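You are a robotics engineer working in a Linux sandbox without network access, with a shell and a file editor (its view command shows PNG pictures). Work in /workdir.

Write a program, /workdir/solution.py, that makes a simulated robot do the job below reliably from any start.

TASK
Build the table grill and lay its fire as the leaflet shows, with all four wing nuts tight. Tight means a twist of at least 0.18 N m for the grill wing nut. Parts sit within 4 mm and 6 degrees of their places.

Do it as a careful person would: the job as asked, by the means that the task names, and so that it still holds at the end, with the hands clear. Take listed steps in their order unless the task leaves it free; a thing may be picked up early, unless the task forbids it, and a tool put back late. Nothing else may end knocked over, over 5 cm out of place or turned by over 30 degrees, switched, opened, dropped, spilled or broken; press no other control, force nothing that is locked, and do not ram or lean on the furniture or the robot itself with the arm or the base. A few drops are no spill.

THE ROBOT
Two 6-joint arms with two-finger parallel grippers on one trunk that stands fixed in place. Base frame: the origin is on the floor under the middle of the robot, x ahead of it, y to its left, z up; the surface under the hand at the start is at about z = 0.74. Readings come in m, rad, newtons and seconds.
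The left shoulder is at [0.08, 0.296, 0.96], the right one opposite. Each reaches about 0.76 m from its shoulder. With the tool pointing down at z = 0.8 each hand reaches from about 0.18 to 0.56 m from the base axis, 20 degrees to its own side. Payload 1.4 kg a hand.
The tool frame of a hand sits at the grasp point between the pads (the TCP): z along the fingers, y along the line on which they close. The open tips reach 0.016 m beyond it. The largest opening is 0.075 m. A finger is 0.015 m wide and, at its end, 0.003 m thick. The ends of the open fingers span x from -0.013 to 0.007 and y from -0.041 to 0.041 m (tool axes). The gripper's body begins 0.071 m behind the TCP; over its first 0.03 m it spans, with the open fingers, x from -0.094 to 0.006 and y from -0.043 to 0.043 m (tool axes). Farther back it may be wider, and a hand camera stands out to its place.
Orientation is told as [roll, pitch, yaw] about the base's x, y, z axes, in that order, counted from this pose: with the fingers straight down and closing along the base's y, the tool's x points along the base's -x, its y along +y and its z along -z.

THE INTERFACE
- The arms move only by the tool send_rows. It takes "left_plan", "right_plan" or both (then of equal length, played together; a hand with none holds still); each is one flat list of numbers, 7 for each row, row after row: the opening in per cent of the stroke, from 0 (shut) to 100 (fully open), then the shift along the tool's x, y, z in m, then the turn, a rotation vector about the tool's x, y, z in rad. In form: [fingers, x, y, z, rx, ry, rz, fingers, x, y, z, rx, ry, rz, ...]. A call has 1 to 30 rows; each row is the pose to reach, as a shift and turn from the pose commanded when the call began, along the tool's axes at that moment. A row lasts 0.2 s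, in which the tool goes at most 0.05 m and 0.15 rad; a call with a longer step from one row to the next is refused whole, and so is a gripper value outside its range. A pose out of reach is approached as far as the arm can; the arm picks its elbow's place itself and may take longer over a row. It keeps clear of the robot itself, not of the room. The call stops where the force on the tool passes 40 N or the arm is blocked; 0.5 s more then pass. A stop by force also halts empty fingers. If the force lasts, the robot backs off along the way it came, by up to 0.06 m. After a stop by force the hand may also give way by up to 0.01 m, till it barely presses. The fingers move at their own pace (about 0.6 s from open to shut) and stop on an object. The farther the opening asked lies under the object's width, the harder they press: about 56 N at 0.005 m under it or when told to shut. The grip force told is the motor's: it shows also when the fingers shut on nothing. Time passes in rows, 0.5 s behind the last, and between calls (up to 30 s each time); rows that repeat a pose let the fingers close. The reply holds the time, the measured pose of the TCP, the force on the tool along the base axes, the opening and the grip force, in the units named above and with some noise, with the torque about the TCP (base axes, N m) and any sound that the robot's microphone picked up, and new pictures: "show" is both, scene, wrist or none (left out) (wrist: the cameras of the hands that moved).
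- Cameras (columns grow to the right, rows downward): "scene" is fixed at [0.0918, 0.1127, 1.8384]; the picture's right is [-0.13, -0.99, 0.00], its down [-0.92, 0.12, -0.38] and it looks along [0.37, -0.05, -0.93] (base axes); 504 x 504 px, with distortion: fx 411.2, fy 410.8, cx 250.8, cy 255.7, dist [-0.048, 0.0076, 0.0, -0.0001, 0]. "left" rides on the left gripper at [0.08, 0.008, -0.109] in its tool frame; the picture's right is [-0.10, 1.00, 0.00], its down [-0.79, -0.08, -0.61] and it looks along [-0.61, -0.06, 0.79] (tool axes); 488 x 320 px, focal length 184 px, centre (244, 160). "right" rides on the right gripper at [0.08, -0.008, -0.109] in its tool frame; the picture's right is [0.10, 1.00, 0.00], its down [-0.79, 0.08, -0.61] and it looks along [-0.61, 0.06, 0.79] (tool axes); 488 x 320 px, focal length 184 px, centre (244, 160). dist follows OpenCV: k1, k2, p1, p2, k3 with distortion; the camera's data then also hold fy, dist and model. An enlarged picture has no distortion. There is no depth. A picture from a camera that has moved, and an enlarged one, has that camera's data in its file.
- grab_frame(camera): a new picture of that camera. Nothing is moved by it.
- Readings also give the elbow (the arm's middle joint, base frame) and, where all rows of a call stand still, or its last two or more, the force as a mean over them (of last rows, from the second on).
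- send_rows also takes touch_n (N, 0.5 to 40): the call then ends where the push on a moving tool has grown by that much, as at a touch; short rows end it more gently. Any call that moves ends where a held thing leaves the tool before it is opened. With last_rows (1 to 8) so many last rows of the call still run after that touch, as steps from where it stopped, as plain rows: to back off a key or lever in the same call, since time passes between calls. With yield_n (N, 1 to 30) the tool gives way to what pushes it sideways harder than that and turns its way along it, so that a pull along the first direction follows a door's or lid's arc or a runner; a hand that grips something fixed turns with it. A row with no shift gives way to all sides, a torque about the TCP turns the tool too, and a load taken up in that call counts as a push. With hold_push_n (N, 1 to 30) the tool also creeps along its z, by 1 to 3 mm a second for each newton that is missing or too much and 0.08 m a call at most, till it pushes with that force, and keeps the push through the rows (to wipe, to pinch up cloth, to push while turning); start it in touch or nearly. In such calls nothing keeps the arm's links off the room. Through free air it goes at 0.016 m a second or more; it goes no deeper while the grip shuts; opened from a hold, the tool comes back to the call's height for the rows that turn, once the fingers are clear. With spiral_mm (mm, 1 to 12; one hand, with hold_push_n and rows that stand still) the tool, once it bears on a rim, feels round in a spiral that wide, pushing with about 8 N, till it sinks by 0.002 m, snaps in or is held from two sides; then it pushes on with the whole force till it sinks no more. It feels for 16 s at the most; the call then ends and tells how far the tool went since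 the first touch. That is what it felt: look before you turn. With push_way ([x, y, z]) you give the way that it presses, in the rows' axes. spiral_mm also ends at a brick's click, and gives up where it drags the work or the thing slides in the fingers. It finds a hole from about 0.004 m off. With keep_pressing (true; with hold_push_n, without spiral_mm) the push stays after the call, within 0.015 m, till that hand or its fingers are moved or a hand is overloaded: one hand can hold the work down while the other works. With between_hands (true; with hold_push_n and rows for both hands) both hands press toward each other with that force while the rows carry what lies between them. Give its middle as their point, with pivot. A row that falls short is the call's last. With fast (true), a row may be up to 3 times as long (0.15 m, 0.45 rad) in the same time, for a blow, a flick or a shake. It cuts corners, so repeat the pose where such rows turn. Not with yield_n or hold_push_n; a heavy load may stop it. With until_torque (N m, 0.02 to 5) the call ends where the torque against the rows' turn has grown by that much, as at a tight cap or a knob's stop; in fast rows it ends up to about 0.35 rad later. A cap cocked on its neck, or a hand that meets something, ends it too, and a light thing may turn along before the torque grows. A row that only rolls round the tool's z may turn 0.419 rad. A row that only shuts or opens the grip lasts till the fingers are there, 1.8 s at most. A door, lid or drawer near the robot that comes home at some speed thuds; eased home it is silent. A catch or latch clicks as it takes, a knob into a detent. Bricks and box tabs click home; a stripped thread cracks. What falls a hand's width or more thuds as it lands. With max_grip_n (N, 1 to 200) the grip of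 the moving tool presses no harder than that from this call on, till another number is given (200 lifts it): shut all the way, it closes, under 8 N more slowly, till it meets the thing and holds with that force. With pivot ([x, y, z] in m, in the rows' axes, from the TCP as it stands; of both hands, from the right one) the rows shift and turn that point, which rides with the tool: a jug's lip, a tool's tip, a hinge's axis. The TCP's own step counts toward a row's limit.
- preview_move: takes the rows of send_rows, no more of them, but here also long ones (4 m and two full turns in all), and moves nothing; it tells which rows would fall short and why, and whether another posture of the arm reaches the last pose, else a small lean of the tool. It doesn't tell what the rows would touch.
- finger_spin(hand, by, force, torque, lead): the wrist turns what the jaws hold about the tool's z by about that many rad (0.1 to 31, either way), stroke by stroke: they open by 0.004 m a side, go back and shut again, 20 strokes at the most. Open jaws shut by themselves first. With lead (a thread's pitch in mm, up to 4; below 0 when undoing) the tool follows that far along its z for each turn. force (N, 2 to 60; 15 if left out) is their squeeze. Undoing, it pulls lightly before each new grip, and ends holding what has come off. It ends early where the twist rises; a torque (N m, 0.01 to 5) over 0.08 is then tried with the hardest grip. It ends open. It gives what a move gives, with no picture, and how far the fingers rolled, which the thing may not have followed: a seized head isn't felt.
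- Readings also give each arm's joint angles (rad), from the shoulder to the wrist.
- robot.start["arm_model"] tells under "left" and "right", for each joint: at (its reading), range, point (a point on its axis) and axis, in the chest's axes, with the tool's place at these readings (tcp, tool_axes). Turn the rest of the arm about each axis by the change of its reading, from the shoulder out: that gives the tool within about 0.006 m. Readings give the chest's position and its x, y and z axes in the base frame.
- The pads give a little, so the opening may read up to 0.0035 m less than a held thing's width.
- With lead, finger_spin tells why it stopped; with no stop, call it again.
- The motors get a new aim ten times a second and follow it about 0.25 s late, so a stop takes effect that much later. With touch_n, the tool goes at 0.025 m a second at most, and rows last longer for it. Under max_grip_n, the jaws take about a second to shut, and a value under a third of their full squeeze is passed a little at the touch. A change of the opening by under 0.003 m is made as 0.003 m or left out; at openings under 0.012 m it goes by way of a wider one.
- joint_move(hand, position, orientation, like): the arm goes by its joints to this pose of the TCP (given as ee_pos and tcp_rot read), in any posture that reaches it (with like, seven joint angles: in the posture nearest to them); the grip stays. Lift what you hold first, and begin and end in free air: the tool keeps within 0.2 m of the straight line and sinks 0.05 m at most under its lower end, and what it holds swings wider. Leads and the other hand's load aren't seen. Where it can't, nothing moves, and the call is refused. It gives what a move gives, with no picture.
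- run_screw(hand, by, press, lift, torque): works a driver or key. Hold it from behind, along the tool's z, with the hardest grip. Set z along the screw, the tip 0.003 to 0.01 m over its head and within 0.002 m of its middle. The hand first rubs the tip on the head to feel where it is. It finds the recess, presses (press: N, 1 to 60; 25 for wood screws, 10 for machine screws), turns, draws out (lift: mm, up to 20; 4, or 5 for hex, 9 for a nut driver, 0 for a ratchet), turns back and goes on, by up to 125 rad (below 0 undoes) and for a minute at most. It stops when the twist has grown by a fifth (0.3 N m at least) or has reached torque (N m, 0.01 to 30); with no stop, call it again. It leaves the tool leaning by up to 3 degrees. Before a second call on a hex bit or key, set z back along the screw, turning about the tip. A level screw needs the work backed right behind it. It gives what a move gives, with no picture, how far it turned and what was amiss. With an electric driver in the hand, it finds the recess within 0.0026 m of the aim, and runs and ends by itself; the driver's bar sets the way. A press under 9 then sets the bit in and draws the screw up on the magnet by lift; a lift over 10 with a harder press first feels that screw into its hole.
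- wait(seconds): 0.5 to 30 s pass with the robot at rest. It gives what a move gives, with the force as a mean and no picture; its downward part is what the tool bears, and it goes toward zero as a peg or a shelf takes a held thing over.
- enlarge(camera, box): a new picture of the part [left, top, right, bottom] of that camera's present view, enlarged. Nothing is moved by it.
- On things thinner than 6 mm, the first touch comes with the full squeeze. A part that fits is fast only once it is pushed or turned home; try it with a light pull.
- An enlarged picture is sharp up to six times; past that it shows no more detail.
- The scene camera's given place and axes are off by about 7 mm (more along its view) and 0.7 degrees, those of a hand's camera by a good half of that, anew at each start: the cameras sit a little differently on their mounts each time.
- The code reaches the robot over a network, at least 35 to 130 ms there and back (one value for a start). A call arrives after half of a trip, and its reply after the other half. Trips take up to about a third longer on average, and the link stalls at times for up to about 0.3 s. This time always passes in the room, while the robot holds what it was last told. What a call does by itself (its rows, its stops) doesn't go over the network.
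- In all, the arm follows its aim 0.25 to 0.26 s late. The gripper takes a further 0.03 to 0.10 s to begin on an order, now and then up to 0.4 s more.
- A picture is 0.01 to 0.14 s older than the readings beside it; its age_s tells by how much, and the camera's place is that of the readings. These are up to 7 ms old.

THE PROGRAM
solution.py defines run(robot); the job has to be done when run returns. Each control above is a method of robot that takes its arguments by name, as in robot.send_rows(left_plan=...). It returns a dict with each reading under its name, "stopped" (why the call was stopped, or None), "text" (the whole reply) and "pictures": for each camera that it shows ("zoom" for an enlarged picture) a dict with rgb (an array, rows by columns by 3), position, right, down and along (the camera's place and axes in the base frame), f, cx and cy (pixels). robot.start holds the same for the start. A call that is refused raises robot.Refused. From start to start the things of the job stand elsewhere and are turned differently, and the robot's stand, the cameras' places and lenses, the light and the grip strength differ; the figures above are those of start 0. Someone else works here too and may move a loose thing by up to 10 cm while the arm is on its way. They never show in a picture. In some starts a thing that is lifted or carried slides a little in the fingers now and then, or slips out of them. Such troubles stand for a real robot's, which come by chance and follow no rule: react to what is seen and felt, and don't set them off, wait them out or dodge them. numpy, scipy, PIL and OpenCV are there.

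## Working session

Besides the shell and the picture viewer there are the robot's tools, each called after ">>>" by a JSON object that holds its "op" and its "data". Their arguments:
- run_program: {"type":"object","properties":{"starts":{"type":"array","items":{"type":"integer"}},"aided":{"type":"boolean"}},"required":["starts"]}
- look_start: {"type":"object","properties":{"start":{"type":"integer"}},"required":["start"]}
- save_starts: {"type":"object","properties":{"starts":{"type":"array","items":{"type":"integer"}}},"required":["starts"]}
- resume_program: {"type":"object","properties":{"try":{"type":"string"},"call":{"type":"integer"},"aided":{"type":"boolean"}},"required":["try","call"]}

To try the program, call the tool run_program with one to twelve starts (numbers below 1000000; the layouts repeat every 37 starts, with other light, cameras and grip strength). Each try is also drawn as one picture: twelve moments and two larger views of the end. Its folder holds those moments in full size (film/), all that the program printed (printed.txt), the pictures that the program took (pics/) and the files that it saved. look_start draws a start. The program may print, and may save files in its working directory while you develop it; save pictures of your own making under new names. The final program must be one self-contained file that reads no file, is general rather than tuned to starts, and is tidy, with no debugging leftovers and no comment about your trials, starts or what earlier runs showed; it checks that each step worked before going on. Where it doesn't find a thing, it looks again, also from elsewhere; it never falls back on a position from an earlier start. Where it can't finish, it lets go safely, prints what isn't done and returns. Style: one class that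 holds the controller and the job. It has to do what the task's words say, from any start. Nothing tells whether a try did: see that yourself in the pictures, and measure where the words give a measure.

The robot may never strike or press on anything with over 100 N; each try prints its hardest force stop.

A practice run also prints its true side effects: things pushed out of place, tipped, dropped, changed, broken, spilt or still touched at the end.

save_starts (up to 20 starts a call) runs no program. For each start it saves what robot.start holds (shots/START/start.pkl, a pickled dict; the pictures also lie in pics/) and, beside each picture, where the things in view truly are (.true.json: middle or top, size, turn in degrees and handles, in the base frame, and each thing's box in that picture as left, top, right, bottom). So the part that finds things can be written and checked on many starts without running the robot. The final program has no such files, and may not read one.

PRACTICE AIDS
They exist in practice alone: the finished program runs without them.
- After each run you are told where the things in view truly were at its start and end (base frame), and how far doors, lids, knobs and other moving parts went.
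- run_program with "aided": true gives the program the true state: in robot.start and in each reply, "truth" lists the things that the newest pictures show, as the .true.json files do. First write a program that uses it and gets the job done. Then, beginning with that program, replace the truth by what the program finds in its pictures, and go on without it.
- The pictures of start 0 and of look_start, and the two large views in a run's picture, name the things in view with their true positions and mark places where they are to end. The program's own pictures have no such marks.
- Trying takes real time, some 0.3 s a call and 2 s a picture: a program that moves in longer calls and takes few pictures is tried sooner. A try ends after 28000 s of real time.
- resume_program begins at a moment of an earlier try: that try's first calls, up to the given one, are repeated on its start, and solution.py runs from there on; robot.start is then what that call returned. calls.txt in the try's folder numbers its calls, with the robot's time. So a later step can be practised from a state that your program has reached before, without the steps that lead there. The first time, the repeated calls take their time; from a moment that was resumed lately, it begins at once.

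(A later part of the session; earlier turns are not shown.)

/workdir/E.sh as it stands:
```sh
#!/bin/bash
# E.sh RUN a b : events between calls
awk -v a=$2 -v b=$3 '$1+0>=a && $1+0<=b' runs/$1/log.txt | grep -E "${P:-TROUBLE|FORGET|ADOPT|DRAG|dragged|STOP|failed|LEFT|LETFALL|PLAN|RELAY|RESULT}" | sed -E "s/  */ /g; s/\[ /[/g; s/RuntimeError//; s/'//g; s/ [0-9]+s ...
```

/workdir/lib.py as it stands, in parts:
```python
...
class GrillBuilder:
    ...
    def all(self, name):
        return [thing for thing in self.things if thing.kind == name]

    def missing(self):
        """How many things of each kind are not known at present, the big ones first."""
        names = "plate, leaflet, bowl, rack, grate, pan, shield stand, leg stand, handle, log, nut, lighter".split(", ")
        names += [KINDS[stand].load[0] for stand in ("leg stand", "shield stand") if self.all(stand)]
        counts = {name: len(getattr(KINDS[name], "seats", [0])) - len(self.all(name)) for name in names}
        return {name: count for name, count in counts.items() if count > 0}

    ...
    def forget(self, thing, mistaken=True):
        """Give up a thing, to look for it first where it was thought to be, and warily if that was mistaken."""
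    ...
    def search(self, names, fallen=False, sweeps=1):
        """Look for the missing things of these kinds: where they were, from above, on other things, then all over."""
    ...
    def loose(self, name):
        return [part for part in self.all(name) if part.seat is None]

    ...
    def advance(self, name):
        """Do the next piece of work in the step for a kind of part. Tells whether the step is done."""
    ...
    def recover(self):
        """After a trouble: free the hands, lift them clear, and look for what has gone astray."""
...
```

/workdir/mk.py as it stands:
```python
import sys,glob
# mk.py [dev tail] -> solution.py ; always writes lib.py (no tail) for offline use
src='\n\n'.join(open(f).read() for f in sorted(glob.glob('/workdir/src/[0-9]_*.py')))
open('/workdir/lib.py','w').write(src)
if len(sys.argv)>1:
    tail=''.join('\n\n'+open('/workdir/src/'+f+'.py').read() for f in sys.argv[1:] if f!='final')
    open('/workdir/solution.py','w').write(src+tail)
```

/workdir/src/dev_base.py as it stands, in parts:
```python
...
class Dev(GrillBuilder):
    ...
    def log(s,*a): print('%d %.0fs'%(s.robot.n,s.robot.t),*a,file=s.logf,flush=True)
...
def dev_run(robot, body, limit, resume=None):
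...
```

```bash
cd /workdir && cat src/dev_base.py && ls runs/070_start125/ck | sort -n | tr '\n' ' ' && echo && ls runs/070_start134/ck | sort -n | tr '\n' ' '
```

```text
# ---- dev only
import pickle, time, signal, os, sys, traceback, json
np.set_printoptions(precision=1, suppress=True, linewidth=200)
class Tap:
    def __init__(s, robot): s.r=robot; s.start=robot.start; s.Refused=robot.Refused; s.n=0; s.t=0; s.f=open('calls.log','w'); s.last=robot.start; s.true={}
    def __getattr__(s, name):
        def f(**k):
            r=getattr(s.r,name)(**k); s.n+=1; s.t=r.get('time',s.t)
            tr=r.get('truth')
            if tr:
                tr=tr['things'] if isinstance(tr,dict) else tr
                for n in {t['name'] for t in tr}: s.true[n]=[t for t in tr if t['name']==n]
            if name!='enlarge':
                s.last=r
                extra={a:(len(b)//7 if a.endswith('plan') else b) for a,b in k.items() if a not in('position','orientation')}
                keep=[l for l in r['text'].split('\n') if not l.startswith(('left_','right_','chest','time'))]
                h='left' if 'left_plan' in k or k.get('hand')=='left' else 'right'
                print(s.n,s.t,name,extra,r['stopped'],r[h+'_contact_force'],r[h+'_ft_torque'],r[h+'_grip_width'],r[h+'_grip_force'],keep,file=s.f,flush=True)
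            return r
        return f
def overlay(view,fits,path):
    im=(255*(np.clip(view.rgb,0,255)/255.)**.7).astype(np.uint8)[...,::-1].copy()
    for f in fits:
        for p,w in zip(project(view,apply(f.T,f.points)),f.fits):
            cv2.circle(im,tuple((p*16).round().astype(int).tolist()),8,(0,255,0) if w>.3 else (255,0,255),-1,cv2.LINE_AA,4)
    cv2.imwrite(path,im,[cv2.IMWRITE_JPEG_QUALITY,88])
class Dev(GrillBuilder):
    def __init__(s, robot, resume=None):
        tap=Tap(robot); s.t0=time.time(); s.logf=open('log.txt','w'); os.makedirs('o',exist_ok=True); os.makedirs('ck',exist_ok=True)
        if resume:
            st,n,start=pickle.load(open(resume,'rb')); s.__dict__.update(st); tap.n=n; tap.start=start; s.robot=tap
            for t in s.things: t.body=KINDS[t.kind].body
            for a in s.arms: a.__dict__.setdefault('friction',FRICTION)
            [s.__dict__.setdefault(k,[]) for k in('clues','tried','phantoms')]; s.clues=[c for c in s.clues if isinstance(c,tuple)]; s.prepared=1; s.__dict__.setdefault('drags',0); s.nt=0
            if not s.__dict__.get('sites'): s.sites=[s.where(t)[:2,3] for t in s.things if t.kind!='trunk']
            for f in s.frames:
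                if hasattr(f,'kind'): f.body=KINDS[f.kind].body
            s.reply=robot.start
        else: super().__init__(tap)
    def log(s,*a): print('%d %.0fs'%(s.robot.n,s.robot.t),*a,file=s.logf,flush=True)
    def checkpoint(s,tag):
        st={k:v for k,v in s.__dict__.items() if k not in('robot','logf','t0','reply') and not callable(v)}
        fs=[f for f in s.frames if hasattr(f,'kind')]
        for t in fs: t.body=None
        pickle.dump((st,s.robot.n,s.robot.start),open(f'ck/{s.robot.n}.pkl','wb'))
        for t in fs: t.body=KINDS[t.kind].body
        s.log('== CHECKPOINT',tag,'real %.0f cpu %.0f'%(time.time()-s.t0,time.process_time()))
    def picture(s,*a,**k):
        v=super().picture(*a,**k); v.n=s.robot.n; v.shown=[]; return v
    def measure(s,view,frame,*a,**k):
        f=super().measure(view,frame,*a,**k); view.shown.append(f); overlay(view,view.shown,'o/%04d.jpg'%view.n)
        s.log('   see',frame.name,'%.2f'%f.score,len(f.points),f.step*1000,'m%.1f'%norm(f.moved)); return f
    def send(s,arm,aims,**k):
        r=super().send(arm,aims,**k)
        if r and 'torque' not in r: s.log('   STOP',r)
        return r
    def anchor(s,arm):
        had=arm.aim is not None; T=s.where(arm.tool); n=s.robot.n; super().anchor(arm); m=(s.where(arm.tool)-T)[:3,3]*1000
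        if n==s.robot.n: s.log('  ANCHOR refused')
        elif had and norm(m)>2: s.log('  anchor moved',m)
    def move(s,arm,tool,*a,**k):
        r=super().move(arm,tool,*a,**k)
        if 'force' in k: s.log('  forced',np.array(k['force']),'z %.1f'%(s.where(arm.tool)[2,3]*1000),'off',(s.where(arm.tool)-tool)[:3,3]*1000,'F',s.reply[arm.name+'_contact_force'],'w %.1f'%(arm.width*1000),s.reply[arm.name+'_grip_force'])
        return r
    def terr(s,part):
        def one(p):
            key={'plate':'foot plate','leg':'grill leg','nut':'wing nut','lighter':'firelighter'}.get(p.kind,p.kind)
            c=[t for n,l in s.robot.true.items() if n.endswith(key) for t in l]
            if not c: return None
            T=s.where(p); e=apply(T,(p.body.low+p.body.high)/2*(0,0,1)); t=min(c,key=lambda t:norm(np.array(t['centre'])-e))
            return np.r_[(e-t['centre'])*1000,np.degrees(wrap(yaw_of(T)-np.radians(t['yaw']),KINDS[p.kind].period))],t['tilt']
        ref=[b for b in s.all('bowl') if b.seat is not None and b is not part]
        a,b=one(part),one(ref[0] if ref else s.plate)
        return '' if a is None or b is None else 'E'+str(a[0]-b[0])+'t%d'%a[1]
    def take(s,plan):
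        show(s,plan); super().take(plan); s.log('  held',unstep(pose(-PAD)@plan.part.place@plan.hold@pose(PAD))*1000,'w%.1f'%(plan.arm.width*1000))
    def lower(s,plan,shift,*a):
        o=super().lower(plan,shift,*a); s.log('  lower',np.array(shift)*1000,'->',o*1000,'F%.0f'%s.reply[plan.arm.name+'_contact_force'][2],s.terr(plan.part)); return o
    def nudge(s,arm,tool,points,upward):
        m=lambda:(apply(s.where(arm.tool),points)-apply(tool,points)).mean(0)*1000
        a=m(); q=arm.joints.q; r=super().nudge(arm,tool,points,upward); s.log('   see nudge',a,'->',m(),(arm.joints.q-q)*1000); return r
    def leave(s,plan):
        super().leave(plan); s.log('RESULT',unstep(inv(plan.seat)@plan.part.place)*1000,s.terr(plan.part))
    def find_wings(s,arm,nut):
        super().find_wings(arm,nut); s.log('   see wings',(nut.place-nut.seat)[:3,3]*1000,'yaw %.0f'%np.degrees(wrap(yaw_of(s.where(nut)),PI)))
    def stroke(s,arm,nut,tilt,first,last):
        w=arm.width; m=(apply(s.where(arm.tool),PAD)-apply(s.where(nut),NUT_GRIP))*1000; r=super().stroke(arm,nut,tilt,first,last)
        s.log('  stroke %s tilt %.1f %.2f>%.2f at %.2f sum %.1f w %.0f T %.2f h %.1f'%(arm.name[0],tilt,first,last,s.hand_yaw(arm,last),nut.turned,w*1000,s.reply[arm.name+'_ft_torque'][2],(nut.place-nut.seat)[2,3]*1000),m,r); return r
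    def set_down(s,arm,spot,rest=np.eye(4)): s.log('RELAY to',spot[:3,3]*1000,'%.0f'%np.degrees(yaw_of(spot)),'up %.2f'%rest[2,2]); return super().set_down(arm,spot,rest)
    def adopt(s,view,name,place,rest,lodged):
        if s.robot.t>30: s.log('ADOPT',name,place[:3,3]*1000,'up',place[2,:3]*100,'askew'*int(lodged))
        return super().adopt(view,name,place,rest,lodged)
    def advance(s,name):
        try: r=super().advance(name)
        except Exception as e:
            s.log('TROUBLE',name,repr(e)[:200],[f.name for f in traceback.extract_tb(e.__traceback__)][2:])
            s.nt=getattr(s,'nt',0)+1
            if s.nt>getattr(s,'most',7): raise TimeoutError('too many troubles')
            raise
        s.checkpoint(('DONE ' if r else 'piece ')+name); return r
    def recover(s):
        try: super().recover()
        except Exception as e:
            s.log('TROUBLE in recover',repr(e)[:200],[f.name for f in traceback.extract_tb(e.__traceback__)][2:]); raise
        s.checkpoint('recovered')
    def prepare(s):
        if getattr(s,'prepared',0): return
        super().prepare(); s.prepared=1; s.checkpoint('prepared %s'%s.missing())
    def set_in(s,plan):
        try: super().set_in(plan)
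        except Exception as e: s.log('  set_in failed',repr(e)[:200]); raise
    def forget(s,t,m=True): m and s.log('FORGET',t.name,s.where(t)[:3,3]*1000); super().forget(t,m)
    def scan(s,spot,*a,**k): s.log('  scan',np.array(spot[:2])*1000); super().scan(spot,*a,**k)
    def sitting(s,arm,parts):
        r=super().sitting(arm,parts); s.log('  sitting',[(p.kind,round(p.score,2),p in r) for p in parts]); return r
    def drag(s,plan):
        a=s.where(plan.part); T=a@plan.take
        s.log('DRAG',plan.part.name,plan.arm.name,a[:2,3]*1000,'by',plan.shift[:2]*1000,'at',apply(plan.take,(0.0015,0,.016))*1000,'lean %.0f p %.0f'%(np.degrees(np.arccos(-T[2,2])),plan.press))
        old=list(s.things)
        try: super().drag(plan)
        finally: s.log('  dragged',[((s.where(p)-a)[:2,3]*1000,'%.0f'%np.degrees(wrap(yaw_of(p.place)-yaw_of(a),PI))) for p in s.loose(plan.part.kind) if p not in old])
def dev_run(robot, body, limit, resume=None):
    def boom(*a): raise TimeoutError('watchdog')
    signal.signal(signal.SIGALRM,boom); signal.alarm(limit); cv2.setNumThreads(1)
    if robot.start.get('time',1)>0:
        import glob
        for f in sorted(glob.glob('/workdir/runs/*/log.txt'))[::-1][:60]:
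            for l in open(f):
                w=l.split()
                if not resume and 'CHECKPOINT' in l and abs(float(w[1][:-1])-robot.start['time'])<1.6:
                    ck=os.path.dirname(f)+'/ck/%s.pkl'%w[0]; st=pickle.load(open(ck,'rb'))[0]
                    if all(norm((a.foot@chain(a.joints.q)[0])[:3,3]-robot.start[a.name+'_ee_pos'])<.004 for a in st['arms']): resume=ck
        print(resume); assert resume
    d=Dev(robot,resume)
    try: body(d)
    except Exception: d.log(traceback.format_exc()); print(traceback.format_exc()[-32:])
    d.checkpoint('end')
122.pkl 168.pkl 187.pkl 310.pkl 383.pkl 426.pkl 516.pkl 554.pkl 691.pkl 749.pkl 792.pkl 836.pkl 928.pkl 966.pkl 1053.pkl 1089.pkl 1184.pkl 1427.pkl 1555.pkl 1691.pkl 1812.pkl 2046.pkl 2173.pkl 2413.pkl 2416.pkl 
129.pkl 167.pkl 192.pkl 243.pkl 283.pkl 319.pkl 357.pkl 433.pkl 460.pkl 509.pkl 529.pkl 545.pkl 569.pkl 601.pkl 628.pkl 653.pkl 681.pkl 708.pkl 741.pkl 771.pkl 798.pkl 
```

```bash
cd /workdir && cat src/8_work.py
```

```text
    # ------------------------------------------------------------ taking and setting

    def approach(self, plan, heights):
        """Bring the fingers to a part by these heights, looking at it on the way."""
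        arm, part = plan.arm, plan.part
        planned = self.where(part)
        self.open_to(arm, plan.opening)
        self.tried.append((arm, planned @ plan.take))
        self.travel(arm, above(planned @ plan.take, heights[0] + HOVER / 2))
        for height in (*heights, None):
            stand = part.parent if part.parent is not self.plate else None
            view = self.picture_of(arm.camera, self.corners(part, stand or part), 0.01 + (height or 0))
            if part.parent:
                self.measure(view, part.parent, least=0.45, wide=True)
            fit = self.examine(view, part)
            if fit.score < KINDS[part.kind].seen and len(fit.points) > HIDDEN:
                self.forget(part)
                raise RuntimeError(f"the {part.kind} is not where it was")
            if norm(self.corners(part) - apply(planned, part.body.box)).max() > 0.016 and height:
                raise RuntimeError(f"the {part.kind} lies elsewhere than planned")
            if height is not None:
                tool = above(self.where(part) @ plan.take, height)
                self.move(arm, tool, 0.5 if height else 0.3)
            if height:
                self.settle(arm, tool, JAWS, 0.003 if height > 0.02 else 0.0018, 0.3)

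    def close_in(self, arm, tool, within):
        """Bring the open fingers, which are round a part, exactly to their pose."""
        self.settle(arm, tool, JAWS, within, tries=3)
        self.settle(arm, tool, JAWS, 0.003, tries=3)
        if self.miss(arm, tool, JAWS, 0.7) > 0.004:
            raise RuntimeError(f"the {arm.name} hand does not get into place")

    def grasp(self, plan):
        arm, part = plan.arm, plan.part
        plan.origin = self.where(part)
        self.close_in(arm, plan.origin @ plan.take, 0.0014)
        flat_lying = part.kind == "shield" or part.kind == "nut" and abs(plan.origin[2, 2]) < 0.3
        if flat_lying and plan.width > 0.02:  # its edges are so low that the fingers must bear on the table
            self.drive(arm, [arm.joints.q], learn=0, force=4 * self.where(arm.tool)[:3, 2] * (0, 0, 1))
        actual = inv(self.where(arm.tool)) @ plan.origin
        lean, squeeze = norm(rotvec(inv(plan.take) @ plan.hold)), KINDS[part.kind].squeeze
        self.set_fingers(arm, 0, max_grip_n=14 + 35 * lean if part.kind == "shield" and lean > 0.01 else squeeze)
        if not max(plan.width - 0.0045, 0.0008) < arm.width < plan.width + 0.03 * lean + 0.003:
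            self.unsettle(part, arm.camera)
            raise RuntimeError(f"the fingers missed the {part.kind}")
        # The pads centre the part and square it up; along them it stays where it was.
        slide = unstep(pose(-PAD) @ actual @ plan.hold @ pose(PAD)) * ALONG_PADS
        place = pose(PAD) @ step(slide) @ pose(-PAD) @ inv(plan.hold)
        self.put(part, arm.tool, place, spread_of((1.2, 0.6, 1), (40, 60, 25)), inv(place) @ pose(PAD))
        arm.held, arm.plan, arm.empty_bias = part, plan, arm.bias

    def draw_out(self, plan, stand):
        """Draw the held part up out of its stand, ever harder, or else leave it there.

        One that is held aslant jams there unless it is pressed upright just enough, so that push is varied. It is
        held lightly till it is out, since all these forces grow with the squeeze.
        """
        arm, start = plan.arm, self.where(plan.arm.tool)
        across = plan.origin[:3, 1] * np.sign((plan.take - plan.hold)[1, 2].round(3))
        for n in range(64):
            squeeze = self.reply[f"{arm.name}_grip_force"]
            force = UP * min(1 + n, 0.1 * squeeze + 0.2 * n) + across * squeeze * 0.13 * (1 - np.cos(0.2 * n))
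            self.move(arm, raised(start, 0.025), 0.25, learn=0, force=force)
            if (self.where(arm.tool) - start)[2, 3] > 0.024:
                return self.set_fingers(arm, 0, max_grip_n=KINDS[plan.part.kind].squeeze)
        self.move(arm, start, 0.25, learn=0)
        self.let_go(arm, stand)
        plan.part.place = inv(self.where(stand)) @ plan.origin
        raise RuntimeError(f"the {plan.part.kind} sticks in its stand")

    def take(self, plan):
        """Grip a part and lift it."""
        arm, part = plan.arm, plan.part
        stand = part.parent if part.parent is not self.plate else None
        self.approach(plan, (0.022, 0.0) if plan.opening > plan.width + 0.015 else (0.026, 0.014, 0.0))
        self.grasp(plan)
        part.seat = None
        if stand:
            self.draw_out(plan, stand)
        for _ in range(3 if stand else 1):
            self.withdraw(arm, 0.02 if stand else HOVER, learn=0.8)
            if abs(self.reply[f"{arm.name}_ft_torque"][2]) < 0.3:  # a twist shows that one end is still caught
                break
        self.see_held(self.picture_of(arm.camera, self.corners(part)), arm)

    def see_held(self, view, arm):
        """Measure the part in an arm's fingers, in which it may have swung round or slid down. Gives the fit."""
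        part, slid = arm.held, arm.width < arm.plan.width - 0.0045
        if self.pinched(part) and view.camera is arm.camera:
            return self.measure(view, part)
        fit = self.examine(view, part)
        if slid or fit.score < 0.45 and len(fit.points) > HIDDEN:
            places = [pose(PAD, (0, swing, 0)) @ pose(-PAD) @ part.place for swing in np.arange(-5, 6) * 0.25]
            places += [part.place @ flat(0, 0, -drop) for drop in np.arange(0.005, part.body.high[2] / 2, 0.005)]
            spread = spread_of(2, 60) * (ALONG_PADS if self.pinched(part) else 1)
            fit.score = self.best_of(view, part, [*places, inv(arm.plan.hold)], spread).score
            arm.plan.width = arm.width
        return fit

    def hand_over(self, giver, plan):
        """Pass the shield from one hand to that of a plan."""
        taker, part = plan.arm, plan.part
        self.travel(giver, plan.spot @ inv(part.place))
        self.see_held(self.picture_of(giver.camera, self.corners(part)), giver)
        taker.opening = plan.opening
        self.travel(taker, self.where(part) @ raised(plan.take, HOVER))
        for back in (0.026, 0):
            self.measure(self.picture_of(taker.camera, self.corners(part), 0.02), part)
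            tool = self.where(part) @ raised(plan.take, back)
            self.move(taker, tool, 0.3)
            self.settle(taker, tool, JAWS, 0.003)
        self.grasp(plan)
        giver.held, giver.bias = None, giver.empty_bias
        self.set_fingers(giver, STROKE)
        self.move(giver, self.where(giver.tool) @ pose(-HOVER * UP), 0.3)

    def drag(self, plan):
        """Draw a part over the table with the shut fingers behind one of its upper edges, and find it again."""
        arm, part = plan.arm, plan.part
        self.approach(plan, (0.006,))
        tool, way = raised(part.place @ plan.take, -HOOK), plan.shift / norm(plan.shift)
        goal = pose(plan.shift + way * HOOK / 2) @ tool
        stopped = self.move(arm, tool, 0.15, learn=0, force=-UP * plan.press / 2)
        for pull in (0.5, 2, 4):
            if not stopped and (goal - self.where(arm.tool))[:3, 3] @ way > 0.008:
                stopped = self.move(arm, goal, 0.15, learn=0, force=way * pull + (0.4 * way - UP) * plan.press)
        self.drive(arm, [arm.joints.q], learn=0)
        before, part.place = part.place, flat(*(self.where(arm.tool) - tool)[:2, 3], 0) @ part.place
        self.withdraw(arm, 0.03)
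        self.forget(part, False)
        self.search([part.kind], True)
        if any(norm((other.place - before)[:2, 3]) < 0.004 for other in self.loose(part.kind)):
            raise RuntimeError(f"the {part.kind} does not follow the fingers")

    def withdraw(self, arm, height=0.04, learn=0.3):
        """Lift the hand or, if it is caught, draw it back along its fingers."""
        tool = self.where(arm.tool)
        if self.move(arm, self.lifted(arm, tool, tool[2, 3] + height), 0.35, learn=learn):
            self.move(arm, tool @ pose((0, 0, -height)), 0.2, learn=0)

    def steer(self, arm, seat, shift):
        """The tool's pose at which the held part has this shift from its seat; at the end of the reach it may lean."""
        tools = pose(shift) @ self.goal(arm.held.kind, seat) @ LEANS @ inv(arm.held.place)
        return tools[np.argmax(leeway(self.posture(arm, tools)) > 0.01)]

    def sight(self, arm, seat):
        """Measure the held part and what it is to meet in one view. Tells whether the grill was seen."""
        part = arm.held
        view = self.picture_of(arm.camera, self.corners(part, self.plate))
        fit = None if self.pinched(part) else self.see_held(view, arm)
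        seen = self.measure(view, self.plate, least=0.45, wide=True).score > 0.45
        seen |= any([self.measure(view, guide).score > 0.6 for guide in self.guides(part.kind, seat)])
        if self.pinched(part):
            for camera in self.arms[arm.side > 0].camera, self.scene:
                side = self.picture_of(camera, self.corners(part, self.plate), 0.015, zoom=5)
                if self.measure(side, self.plate, least=0.45, wide=True).score > 0.45:
                    if self.see_held(side, arm).score > SEEN:
                        self.see_held(view, arm)
                        return seen
            fit = self.see_held(view, arm)
        if fit.score < 0.4 and len(fit.points) > HIDDEN:
            raise RuntimeError(f"the {part.kind} is not seen in the fingers")
        return seen

    def offset(self, arm, seat):
        """The held part's step from its seat, in the axes of the room."""
        goal, actual = self.goal(arm.held.kind, seat), self.where(arm.held)
        return np.r_[(actual - goal)[:3, 3], rotvec(actual @ inv(goal))]

    def hover(self, plan, shift):
        """Line the held part up at this shift from its seat."""
        arm, part = plan.arm, plan.part
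        foot, play = apply(part.place, part.body.box[:4]), KINDS[part.kind].play * MM
        self.move(arm, self.steer(arm, plan.seat, shift), speed=0.3)
        for _ in range(2):
            self.sight(arm, plan.seat)
            tool = self.steer(arm, plan.seat, shift)
            if self.settle(arm, tool, foot, play, 0.3, 3):
                return
            if self.miss(arm, tool, foot, 0.3) > 0.007:
                raise RuntimeError(f"the {part.kind} is caught over its place")
        self.settle(arm, tool, foot, play + 0.0007, 0.3, 4)

    def lower(self, plan, shift, speed=0.1, stir=0.0):
        """Lower the held part toward this shift from its seat. Gives the step from the seat that is then seen.

        Stirring it round under that push frees a part that sticks.
        """
        tool = self.steer(plan.arm, plan.seat, shift)
        self.move(plan.arm, tool, speed, learn=0)
        if stir:
            tools = [flat(*spot, 0) @ tool for spot in (*ring(stir, sides=8), (0, 0))]
            self.drive(plan.arm, self.posture(plan.arm, np.array(tools)), 0.05, learn=0)
        swing = plan.part.body.high[:2].max() * np.array([60, 350, 60])  # a long part gives way where it lands
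        self.doubt(plan.part, spread_of((0.2, 0, 0.2), swing), inv(plan.part.place) @ pose(PAD))
        self.sight(plan.arm, plan.seat)
        return self.offset(plan.arm, plan.seat)

    def enter(self, plan):
        """Bring the held part into what guides it; each try that lands beside it teaches the next its aim.

        A leg that lands on its socket's rim also shows by how much its distance from the camera is misjudged.
        """
        part, this = plan.part, KINDS[plan.part.kind]
        lead = touch = this.lead * MM
        aside, error, foot = np.zeros(2), np.zeros(3), this.body.box[:4]
        for attempt in range(10):
            self.hover(plan, error + (*aside, touch + 0.004 + 0.02 * this.body.high[0]))
            offset = self.lower(plan, error + (*aside, touch - this.push * MM))
            off = apply(inv(pose(error) @ self.goal(part.kind, plan.seat)) @ self.where(part), foot) - foot
            lined_up = abs(off[:, :2]).max() < this.play * MM
            inside = off[:, 2].max() < lead - 0.0022 or lined_up and off[:, 2].min() < lead - 0.003
            if inside and (this.guided or norm(offset[:2]) < 0.0015 + 0.0002 * attempt):
                return offset
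            if offset[2] > lead + 0.012 and attempt:
                break
            touch = np.clip(offset[2], lead, lead + 0.004)
            dither = 0.0002 * min(attempt, 5) * np.array([np.cos(2.4 * attempt), np.sin(2.4 * attempt)])
            aside = np.clip(aside - 0.6 * (offset[:2] - error[:2] - dither), -0.003, 0.003)
            if attempt % 3 == 2 and this.body.high[0] > 0.06:
                self.unsettle(part, plan.arm.camera)
            if part.kind == "leg" and offset[2] < lead + 0.0025:
                ray = (self.where(part) - self.where(plan.arm.camera))[:3, 3]
                error = 0.8 * (offset[2] - lead) * ray / ray[2]
        raise RuntimeError(f"the {part.kind} does not go in")

    def set_in(self, plan):
        """Carry the held part to its seat and set it down there."""
        arm, name = plan.arm, plan.part.kind
        clear, foot = UP * KINDS[name].clear * MM, apply(plan.part.place, plan.part.body.box[:4])
        self.tried.append((arm, self.goal(name, plan.seat) @ plan.hold))
        self.travel(arm, self.steer(arm, plan.seat, clear))
        if not self.sight(arm, plan.seat):
            self.find_plate()
            self.travel(arm, self.steer(arm, plan.seat, clear))
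        self.settle(arm, self.steer(arm, plan.seat, clear), foot, 0.005, 0.3, 2)
        offset, rest = self.enter(plan), THREAD if name == "nut" else 0
        if offset[2] > rest + 0.02:
            offset = self.lower(plan, UP * (rest + 0.008), 0.2)
        within = 0.005 if name == "shield" else 0.0035 if KINDS[name].guided else 0.0026
        for depth, over in ((0.002, 0.0015), (0.007, 0.0015), (0.014, 0.002), (0.025, 0.003)):
            if offset[2] > rest + (over if KINDS[name].guided else 0.003) and norm(offset[:2]) < within:
                offset = self.lower(plan, UP * (rest - depth), 0.12, 0.002 * (name == "leg" and depth > 0.005))
        if abs(offset[2] - rest) > 0.003 or norm(offset[:2]) > within:
            raise RuntimeError(f"the {name} does not go home")

    def let_go(self, arm, parent):
        """End any push and open the fingers; the part is then thought to stay on this parent where it is."""
        part = arm.held
        self.put(part, parent, inv(self.where(parent)) @ self.where(part), spread_of(1.2, (15, 15, 30)))
        arm.held, arm.bias = None, arm.empty_bias
        self.drive(arm, [arm.joints.q], learn=0)
        self.set_fingers(arm, arm.plan.release)

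    def set_down(self, arm, spot, rest=np.eye(4)):
        """Put the held part down on a spot in this rest; from one that only leans, it tips upright."""
< truncated lines 258-275 >
....release, cloud) > 0.001:
                    return self.set_down(arm, spots[i])
        self.set_down(arm, arm.plan.origin)

    def leave(self, plan):
        """Let go of a part on its seat, and see that it sits there."""
        arm, part = plan.arm, plan.part
        self.let_go(arm, self.plate)
        part.seat, part.turned, part.tight = plan.seat, 0.0, False
        part.place = flat(*part.place[:2, 3], plan.seat[2, 3] + THREAD * (part.kind == "nut"), yaw_of(part.place))
        self.withdraw(arm)
        if not self.sitting(arm, [part]):
            self.inspect([part])

    def sitting(self, arm, parts):
        """Those of these parts that a hand's camera clearly sees on their seats."""
        view = self.picture_of(arm.camera, self.corners(*parts, self.plate))
        self.measure(view, self.plate, least=0.45, wide=True)
        for part in parts:
            part.score = self.examine(view, part).score
        return [part for part in parts if part.score > 0.62 and not self.astray(part)]

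    def astray(self, part):
        """Whether a part is farther from its seat than it may be, with a margin for the error of seeing."""
        goals, weights = [self.goal(part.kind, part.seat)], np.ones(3)
        if not KINDS[part.kind].guided:
            grate, weights = self.all("grate")[0], np.array([1, 1, 0.5])
            goals = [base @ part.seat for base in (self.where(self.plate), self.where(grate) @ inv(grate.seat))]
        for goal in goals:
            off = inv(goal) @ self.where(part)
            moves = apply(off, part.body.box) - part.body.box
            shift, turn = moves.mean(0), rotvec(off) * (1, 1, part.kind not in ("nut", "lighter"))
            if part.kind == "nut":
                shift[2] = max(shift[2] - THREAD, 0)
            if norm(shift * weights) > 0.0032 or norm(turn) > 0.085 or np.ptp(moves[:, 2]) > 0.0036:
                return True
        return False

    def inspect(self, parts):
        """Look at seated parts from above; one that is off its seat, or gone, counts as loose again."""
        for distance in (0.22, 0.27):
            arm = parts and self.visit(self.corners(*parts).mean(0), distance)
            if arm:
                good = self.sitting(arm, parts)
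                parts = [part for part in parts if part not in good]
        for part in parts:
            if part.score < 0.45:
                self.forget(part)
            elif self.astray(part):
                part.seat = None
            else:
                continue
            raise RuntimeError(f"the {part.kind} does not sit in its place")

    # ------------------------------------------------------------ the wing nuts

    def widest_stroke(self, nut):
        """The arm, the tilt and the first and last yaw with which a hand can turn a nut farthest."""
        centre, cloud, choices = apply(self.where(nut), NUT_GRIP), self.cloud(nut), []
        cloud = cloud[cloud[:, 2] > centre[2] - 0.008]
        for arm in self.arms:
            yaws = np.arctan2(*(centre - arm.foot[:3, 3])[1::-1]) + np.arange(2.4, -2.4, -0.1)
            for tilt in np.arange(0, 0.7, 0.11):
                tools = np.array([tool_pose(centre, yaw, tilt) @ pose(-PAD) for yaw in yaws])
                low, high = [leeway(self.posture(arm, raised(tools, lift))) for lift in (0, 0.02)]
                reached = (low > 0.04) & (high > 0)
                free = [fits and hand_clearance(tool, 0.046, cloud) > 0.004 for fits, tool in zip(reached, tools)]
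                for first, last in np.flatnonzero(np.diff([False, *free, False])).reshape(-1, 2):
                    span = yaws[first] - yaws[last - 1]
                    spare = max(span - 3.5, 0) / 2
                    choices.append((min(span, 3.5) - tilt, arm, tilt, yaws[first] - spare, yaws[last - 1] + spare))
        if not choices:
            raise RuntimeError("a wing nut cannot be reached")
        return max(choices, key=lambda choice: choice[0])[1:]

    def twist(self, arm, nut, tilt, first, last, lift=0.0, speed=1.0, **options):
        """Turn the tool about a nut's stud from one yaw to another."""
        centre = apply(self.where(nut), NUT_GRIP) + UP * lift
        tools = [tool_pose(centre, yaw, tilt) @ pose(-PAD) for yaw in np.linspace(first, last, 25)[1:]]
        return self.drive(arm, self.posture(arm, np.array(tools)), speed, learn=0, **options)

    def hand_yaw(self, arm, near):
        T = self.where(arm.tool)
        return near + wrap(np.arctan2(-T[0, 1], T[1, 1]) - near)

    def find_wings(self, arm, nut):
        """See how a nut stands on its stud."""
        view = self.picture_of(arm.camera, self.corners(nut), 0.045)
        self.measure(view, self.plate, least=0.45)
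        self.put(nut, self.plate, flat(*nut.place[:3, 3], yaw_of(nut.place)), spread_of(0.8, (10, 10, 80)))
        if self.examine(view, nut, False).score < SEEN:
            self.withdraw(arm, 0.025)
            self.inspect([nut])
            raise RuntimeError("a wing nut was lost from sight")

    def stroke(self, arm, nut, tilt, first, last):
        """Turn the gripped nut on. Tells whether it has come tight."""
        quick = nut.turned + first - last < TURNS - 2
        stopped = self.twist(arm, nut, tilt, first, last, -0.001, 2.8 if quick else 0.8, fast=quick, until_torque=0.22)
        for _ in range(8 if stopped else 0):
            yaw = self.hand_yaw(arm, (first + last) / 2)
            if yaw < last + 0.05:
                break
            self.twist(arm, nut, tilt, yaw, yaw - 0.12, speed=0.4)
            if self.reply[f"{arm.name}_ft_torque"][2] > TIGHT:
                return True
        return False

    def tighten(self, nut):
        """Turn a nut down its thread, stroke by stroke, till it bears the twist."""
        arm, tilt, top, bottom = self.widest_stroke(nut)
        yaw = None
        for _ in range(70):
            # The pads take the hub or the wings' tips, whichever lets the stroke begin sooner.
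            wings = yaw_of(self.where(nut))
            quarters = np.floor((top + 0.2 - wings) / (PI / 2))
            first = min(wings + quarters * PI / 2, top)
            last = max(bottom, first - PI if top - first < 0.5 else top - 0.15 - PI)
            arm.opening = 0.048
            if yaw is None:
                self.travel(arm, raised(tool_pose(apply(self.where(nut), NUT_GRIP), first, tilt) @ pose(-PAD), 0.02))
            else:
                self.twist(arm, nut, tilt, yaw, first, 0.003, 2.8, fast=True)
            self.find_wings(arm, nut)
            grip = tool_pose(apply(self.where(nut), NUT_GRIP), first, tilt) @ pose(-PAD)
            if yaw is None:
                self.settle(arm, raised(grip, 0.02), JAWS, 0.003, 0.3)
            self.move(arm, grip, speed=0.4)
            self.close_in(arm, grip, 0.0024 if nut.turned else 0.0014)
            self.set_fingers(arm, 0, max_grip_n=200)
            first = self.hand_yaw(arm, first)
            tight = self.stroke(arm, nut, tilt, first, last)
            yaw = self.hand_yaw(arm, (first + last) / 2)
            nut.turned += first - yaw
            nut.place = nut.place @ flat(0, 0, (yaw - first) / (2 * PI) * MM, yaw - first)
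            arm.opening = 0.048
            self.drive(arm, [arm.joints.q], learn=0)
            if tight:
                self.withdraw(arm, 0.025)
                self.find_wings(arm, nut)
                if (nut.place - nut.seat)[2, 3] < (0.0035 if nut.turned > TURNS - 3 else 0.002):
                    nut.tight = True
                    return
                yaw = None
        raise RuntimeError("a wing nut does not come tight")

    # ------------------------------------------------------------ the job

    def prepare(self):
        """Find the things and learn the errors of the arms and the cameras."""
        self.survey(list(self.missing()))
        self.search(["plate"], sweeps=2)
        if not self.plate:
            raise RuntimeError("the foot plate is not found")
        for arm in self.arms:
            self.calibrate(arm)
        if self.missing():
            self.survey(list(self.missing()))
        for stand in self.all("leg stand") + self.all("shield stand"):
            self.scan(stand.place[:2, 3], list(self.missing()))
        self.search(list(self.missing()))

    def find_pockets(self, bowl):
        """See from near by on which side the bowl has its pockets."""
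        arm = self.visit(self.where(bowl)[:3, 3], 0.25) or self.visit(self.where(bowl)[:3, 3], 0.32)
        view = self.picture_of(arm.camera if arm else self.scene, self.corners(bowl), 0.03)
        self.measure(view, bowl, wide=True)
        if self.best_of(view, bowl, [bowl.place, bowl.place @ flat(0, 0, 0, PI)], np.zeros(6)).score < SEEN:
            self.forget(bowl)
            raise RuntimeError("the bowl is not where it was")

    def give_up_on(self, name):
        """Forget the loose parts of a kind, to find them anew."""
        for part in self.due(name):
            self.forget(part)
        raise RuntimeError(f"no grip brings the {name} to its place")

    def mount(self, plan):
        """Take a part and put it in its place, trying anew from above if it does not go in."""
        self.take(plan)
        if plan.then:
            self.hand_over(plan.arm, plan.then)
            plan = plan.then
        for left in range(10 if plan.part.kind == "shield" else 3)[::-1]:
            try:
                self.set_in(plan)
                break
            except RuntimeError:
                if not (left and plan.arm.held):
                    raise
                self.withdraw(plan.arm, KINDS[plan.part.kind].clear * MM - 0.01)
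        self.leave(plan)

    def make_room(self):
        """Move a part that could not be gripped with the grill standing beside it. Tells whether there was one."""
        near = [part for name in ORDER[3:-1] for part in self.loose(name)
                if self.drags < 6 and norm((part.place - self.plate.place)[:2, 3]) < 0.21]
        for part in near:
            later = self.plan(part, [part.place], 0, limit=9, others=self.foreseen(part)) or Bag(cost=9)
            if later.cost > 3:
                plan = self.plan(part, [part.place], 0, limit=max(3, later.cost - 2))
                drag = not plan and self.distance(part.place[:3, 3]) < 0.45 and self.plan_drag(part)
                self.drags += bool(plan or drag)
                if plan:
                    self.take(plan)
                    self.put_aside(plan.arm)
                elif drag:
                    self.drag(drag)
                if plan or drag:
                    return True
        return False

    def shift_on(self, name):
        """Bring a loose part to its place or, where no grip does that well, to one from where it goes better."""
        if name == "bowl":
            self.find_pockets(self.loose(name)[0])
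        for part in self.loose(name):
            if part.parent is None and part.place[2, 2] < 0.5 and len(KINDS[name].rolls) > 1:
                self.face_up(part)
        fallen = name == "shield" and self.loose(name)[0].parent is None
        plan = self.plan_pickup(self.loose(name)[0]) if fallen else self.plan_step(name)
        relay = name != "shield" and self.plan_relay(name, plan)
        if not (plan or relay):
            relay = next(filter(None, map(self.plan_turn, self.due(name))), None)
        handy = any(way.cost < 18 - 10 * self.where(way.part)[2, 2] + 2 * self.drags for way in (plan, relay) if way)
        hard = [part for part in self.due(name) if part.parent is None and not handy]
        strides = (0.01,) if plan or relay else (0.01, 0.025)
        drag = next(filter(None, (self.plan_drag(part, stride) for stride in strides for part in hard)), None)
        if drag:
            self.drags += 1
            self.drag(drag)
        elif relay:
            self.take(relay)
            self.set_down(relay.arm, relay.spot, relay.rest)
        elif plan:
            self.mount(plan)
            self.drags = 0
        else:
            self.give_up_on(name)

    def advance(self, name):
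        """Do the next piece of work in the step for a kind of part. Tells whether the step is done."""
        seated = [part for part in self.all(name) if part.seat is not None]
        slack = [part for part in seated if name == "nut" and not part.tight]
        if slack:
            self.tighten(slack[0])
        elif len(seated) == len(KINDS[name].seats):
            self.inspect(self.all("log") + seated if name == "lighter" else [])
            return True
        elif not self.loose(name):
            self.search([other for other in self.missing() if other.startswith(name)], True, 2)
            if not self.loose(name):
                self.phantoms = []
                raise RuntimeError(f"the {name} is not found")
        elif seated or name != "leg" or not self.make_room():
            self.shift_on(name)
            self.tried = []
        return False

    def recover(self):
        """After a trouble: free the hands, lift them clear, and look for what has gone astray."""
        for arm in self.arms:
            if arm.held:
                self.withdraw(arm, 0.02)
                self.put_aside(arm)
            elif not arm.parked:
                self.set_fingers(arm, max(arm.opening, arm.width + 0.01))
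                self.withdraw(arm, 0.03)
        self.search([name for name, _ in self.clues], True)

    def build(self):
        """Work through the leaflet. Gives the steps that are not done."""
        left, troubles, troubled, ready = ORDER, 0, False, False
        for _ in range(150):
            try:
                if troubled:
                    self.recover()
                troubled = False
                if not ready:
                    self.prepare()
                    ready = True
                # A step whose part has left its seat again is taken up anew.
                undone = [name for name in ORDER if name in left or self.loose(name) or name in self.missing()]
                if self.advance(undone[0]):
                    left, troubles = undone[1:], 0
            except (RuntimeError, ValueError, self.robot.Refused) as trouble:
                print(f"Trouble: {trouble}")
                troubles, troubled = troubles + 1, True
            if not left or troubles > 12:
                break
        return left

    def finish(self):
        """Set down what a hand may still hold, and take both hands clear."""
        for arm, action in product(self.arms, (self.put_aside, self.park)):
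            try:
                if arm.held or action == self.park:
                    action(arm)
            except (RuntimeError, ValueError, self.robot.Refused) as trouble:
                print(f"Trouble: {trouble}")


def run(robot):
    builder = GrillBuilder(robot)
    left = builder.build()
    builder.finish()
    print(f"Not done: {', '.join(left)}." if left else "The grill is built and its fire is laid.")
```

```bash
cd /workdir && cat > src/dev_x19.py <<'E'
def body(d):
    d.nt=0; d.most=3; d.tried=[]; d.phantoms=[]; d.drags=0
    name='handle' if d.loose('handle') or 'handle' in d.missing() else 'nut'
    if name=='nut':
        for p in d.loose('nut'): d.forget(p,False)
        d.search(['nut'],True,2)
    n0=len([p for p in d.all(name) if p.seat is not None])
    for _ in range(6):
        try:
            if d.advance(name): break
        except RuntimeError: d.recover()
        if len([p for p in d.all(name) if p.seat is not None])>n0: break
    d.log('LEFT',len([p for p in d.all(name) if p.seat is not None]),n0)
def run(robot): dev_run(robot,body,420)
E
python3 mk.py dev_base dev_show dev_x19 && P="CHECKPOINT|TROUBLE|PLAN|RELAY" N=12 ./E.sh 070_start134 490 620; P="CHECKPOINT|TROUBLE|PLAN|RELAY|ADOPT|DRAG" N=12 ./E.sh 070_start116 1000 1150
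```

```text
509 == CHECKPOINT piece handle real 683 cpu 62
529 == CHECKPOINT piece handle real 742 cpu 83
545 == CHECKPOINT piece handle real 786 cpu 101
545 PLAN handle 35 right cost 5.4 seat table pad [0. 0. 11] tilt -0 L 0.18 from [505 -61]
567 TROUBLE handle (the right hand does not get into place) [take, take, grasp, close_in]
569 == CHECKPOINT recovered real 816 cpu 106
569 PLAN handle 35 right cost 7.1 seat table pad [0. 25 11] tilt 7 L 0.18 from [505 -61]
599 TROUBLE handle (the right hand does not get into place) [take, take, grasp, close_in]
601 == CHECKPOINT recovered real 843 cpu 110
601 PLAN handle 35 right cost 8.3 seat table pad [0. 0. 11] tilt -0 L 0.18 from [505 -61]
1054 == CHECKPOINT piece nut real 1714 cpu 136
1054 DRAG nut 33 left [171 257] by [80 0.] at [-3.1 4. 20] lean 29 p 5
1069 ADOPT nut [178 247 752] up [0. 80 -60] 
1069 == CHECKPOINT piece nut real 1758 cpu 157
1069 PLAN nut 38 left cost 5.4 seat table pad [-0. 3. 8.1] tilt -29 L 0.00 from [178 247]
1072 TROUBLE nut (the nut is not where it was) [take, take, approach]
1102 ADOPT nut [179 247 752] up [0. 80 -60] 
1102 == CHECKPOINT recovered real 1796 cpu 163
1102 PLAN nut 39 left cost 7.4 seat table pad [-0. 3. 8.1] tilt -29 L 0.00 from [179 247]
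1105 TROUBLE nut (the nut is not where it was) [take, take, approach]
```

>>> {"op": "resume_program", "data": {"try": "070_start116", "call": 1069}}

```text
start 116: the program ran to its end; ended at 1242 s after 43 calls; force stops 0; side effects: none; picture: runs/072_start116/film.png
truly, at the start (base frame, m): grill foot plate middle [0.331, 0.032, 0.752], turned 91.0 degrees; ash pan middle [0.26, 0.323, 0.748], turned -91.0 degrees; grill leg middle [0.485, 0.181, 0.789], turned -90.0 degrees; grill leg middle [0.485, 0.137, 0.789], turned -90.0 degrees; grill leg middle [0.485, 0.093, 0.789], turned -90.0 degrees; grill leg middle [0.485, 0.049, 0.789], turned -90.0 degrees; fire bowl middle [0.491, 0.354, 0.762], turned 107.0 degrees; grill handle middle [0.184, 0.093, 0.747], turned 9.0 degrees; grill handle middle [0.194, -0.103, 0.747], turned -18.0 degrees; charcoal grate middle [0.604, -0.309, 0.747], turned -162.0 degrees; charcoal log middle [0.228, -0.289, 0.754], turned -149.0 degrees; charcoal log middle [0.514, -0.181, 0.754], turned -23.0 degrees; charcoal log middle [0.277, -0.427, 0.754], turned -144.0 degrees; wood-wool firelighter middle [0.342, -0.458, 0.755], turned -150.0 degrees; wood-wool firelighter middle [0.448, -0.152, 0.755], turned 179.0 degrees; cooking rack middle [0.363, -0.248, 0.759], turned -82.0 degrees
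truly, at the end (base frame, m): grill foot plate middle [0.331, 0.032, 0.752], turned 91.0 degrees; ash pan middle [0.331, 0.033, 0.754], turned 91.0 degrees; grill leg middle [0.388, -0.067, 0.791], turned -1.0 degrees; grill leg middle [0.278, -0.069, 0.791], turned 179.0 degrees; grill leg middle [0.384, 0.132, 0.791], turned -91.0 degrees; grill leg middle [0.274, 0.131, 0.791], turned 2.0 degrees; fire bowl middle [0.331, 0.032, 0.789], turned -89.0 degrees; grill handle middle [0.333, -0.067, 0.818], turned 91.0 degrees; grill handle middle [0.33, 0.132, 0.818], turned -89.0 degrees; charcoal grate middle [0.604, -0.309, 0.747], turned -162.0 degrees; charcoal log middle [0.228, -0.289, 0.754], turned -149.0 degrees; charcoal log middle [0.514, -0.181, 0.754], turned -23.0 degrees; charcoal log middle [0.277, -0.427, 0.754], turned -144.0 degrees; wood-wool firelighter middle [0.342, -0.458, 0.755], turned -150.0 degrees; wood-wool firelighter middle [0.448, -0.152, 0.755], turned 179.0 degrees; cooking rack middle [0.363, -0.248, 0.759], turned -82.0 degrees
/workdir/runs/070_start116/ck/1069.pkl
```

>>> {"op": "resume_program", "data": {"try": "070_start134", "call": 545}}

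```text
start 134: the program ran to its end; ended at 731 s after 108 calls; force stops 0; side effects: none; picture: runs/073_start134/film.png
truly, at the start (base frame, m): grill foot plate middle [0.393, 0.006, 0.752], turned -91.0 degrees; ash pan middle [0.343, 0.517, 0.748], turned -66.0 degrees; grill leg middle [0.535, 0.181, 0.789], turned -90.0 degrees; grill leg middle [0.535, 0.137, 0.789], turned -90.0 degrees; grill leg middle [0.535, 0.093, 0.789], turned -90.0 degrees; grill leg middle [0.535, 0.049, 0.789], turned -90.0 degrees; fire bowl middle [0.509, 0.403, 0.762], turned 83.0 degrees; grill handle middle [0.35, 0.218, 0.747], turned -79.0 degrees; grill handle middle [0.5, -0.035, 0.747], turned 177.0 degrees; charcoal grate middle [0.511, -0.232, 0.747], turned -93.0 degrees; charcoal log middle [0.26, -0.392, 0.754], turned -173.0 degrees; charcoal log middle [0.395, -0.429, 0.754], turned -86.0 degrees; charcoal log middle [0.632, -0.326, 0.754], turned 41.0 degrees; wood-wool firelighter middle [0.225, -0.042, 0.755], turned 6.0 degrees; wood-wool firelighter middle [0.278, 0.16, 0.755], turned 32.0 degrees; cooking rack middle [0.329, -0.251, 0.759], turned -100.0 degrees
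truly, at the end (base frame, m): grill foot plate middle [0.393, 0.006, 0.752], turned -91.0 degrees; ash pan middle [0.392, 0.008, 0.754], turned -91.0 degrees; grill leg middle [0.336, -0.093, 0.791], turned 179.0 degrees; grill leg middle [0.449, 0.105, 0.791], turned 89.0 degrees; grill leg middle [0.34, 0.107, 0.791], turned 89.0 degrees; grill leg middle [0.446, -0.095, 0.791], turned -1.0 degrees; fire bowl middle [0.392, 0.005, 0.788], turned -91.0 degrees; grill handle middle [0.392, -0.094, 0.818], turned 89.0 degrees; grill handle middle [0.394, 0.106, 0.818], turned -91.0 degrees; charcoal grate middle [0.511, -0.232, 0.747], turned -93.0 degrees; charcoal log middle [0.26, -0.392, 0.754], turned -173.0 degrees; charcoal log middle [0.395, -0.429, 0.754], turned -86.0 degrees; charcoal log middle [0.632, -0.326, 0.754], turned 41.0 degrees; wood-wool firelighter middle [0.225, -0.042, 0.755], turned 6.0 degrees; wood-wool firelighter middle [0.278, 0.16, 0.755], turned 32.0 degrees; cooking rack middle [0.329, -0.251, 0.759], turned -100.0 degrees
/workdir/runs/070_start134/ck/545.pkl
solution.py:2570: RuntimeWarning: invalid value encountered in arccos
  s.log('DRAG',plan.part.name,plan.arm.name,a[:2,3]*1000,'by',plan.shift[:2]*1000,'at',apply(plan.take,(0.0015,0,.016))*1000,'lean %.0f p %.0f'%(np.degrees(np.arccos(-T[2,2])),plan.press))
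```

```bash
cd /workdir; P="CHECKPOINT|TROUBLE|PLAN|RELAY|ADOPT|DRAG|dragged|held|lower|RESULT|LEFT" N=22 ./E.sh 072_start116 0 5000; P="CHECKPOINT|TROUBLE|PLAN|RELAY|ADOPT|DRAG|dragged|held|lower|RESULT|LEFT" N=30 ./E.sh 073_start134 0 5000
```

```text
1075 ADOPT nut [176 246 748] up [34 93 0. ] 
1075 PLAN nut 39 left cost 12 seat [-100 -55] pad [0. 0. 12] tilt -30 L 0.00 from [176 247]
1091 held [-0.4 0. 1.5 9.3 -12 18] w32.0
1107 lower [0. 0. 2.] -> [0.1 -0.8 6.1 -7.9 -1.2 -2.6] F8 
1112 RESULT [-0.1 -1.1 6.1 -1.5 -0.3 -1.7] 
1112 == CHECKPOINT piece nut real 46 cpu 10
1112 LEFT 4 3
1112 == CHECKPOINT end real 46 cpu 10
545 PLAN handle 35 right cost 6.9 seat table pad [0. -62 11] tilt -22 L 0.00 from [505 -61]
563 TROUBLE handle (the right hand does not get into place) [take, take, grasp, close_in]
565 == CHECKPOINT recovered real 22 cpu 6
565 DRAG handle 35 right [505 -61] by [-11 27] at [12 -80 13] lean nan p 0
585 ADOPT handle [495 -37 739] up [0. -0. 100] 
585 dragged [(array([-10.4, 24]), -8)]
585 == CHECKPOINT piece handle real 67 cpu 28
585 PLAN handle 36 right cost 3.7 seat table pad [0. 0. 9.] tilt 23 L 0.00 from [495 -37]
601 held [3.3 -0. 6.3 3.7 -6.4 -1.5] w20.7
601 RELAY to [240 60 740] 0 up 1.00
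608 == CHECKPOINT piece handle real 96 cpu 31
608 PLAN handle 36 left cost 0.6 seat [-100 0.] pad [0. 0. 9.] tilt 0 L 0.00 from [240 60]
624 held [0.1 0. -0. 2. 5. -2.1] w21.1
643 lower [0. 0. 16] -> [-0.7 0.2 17 -2.9 8.4 4.3] F3 
648 lower [-0. -0. -2.] -> [-0.7 0.2 -0.1 -6.4 2.1 5. ] F3 
653 RESULT [0.4 0.5 0.1 2.2 1. 3.9] 
653 == CHECKPOINT piece handle real 135 cpu 33
653 LEFT 2 1
653 == CHECKPOINT end real 135 cpu 33
```

```bash
cd /workdir && python3 mk.py final && cp solution.py /tmp/solution_074.py && cp -r src /tmp/src_bak_074 && awk 'length>120' solution.py | wc -l && python3 -m pyflakes solution.py 2>&1 | head; python3 -c "import solution" && tail -8 solution.py && grep -n -i -E "start [0-9]|trial|debug|open\(|pickle|truth" solution.py | head
```

```text
0
python3.13: No module named pyflakes
                print(f"Trouble: {trouble}")


def run(robot):
    builder = GrillBuilder(robot)
    left = builder.build()
    builder.finish()
    print(f"Not done: {', '.join(left)}." if left else "The grill is built and its fire is laid.")
```

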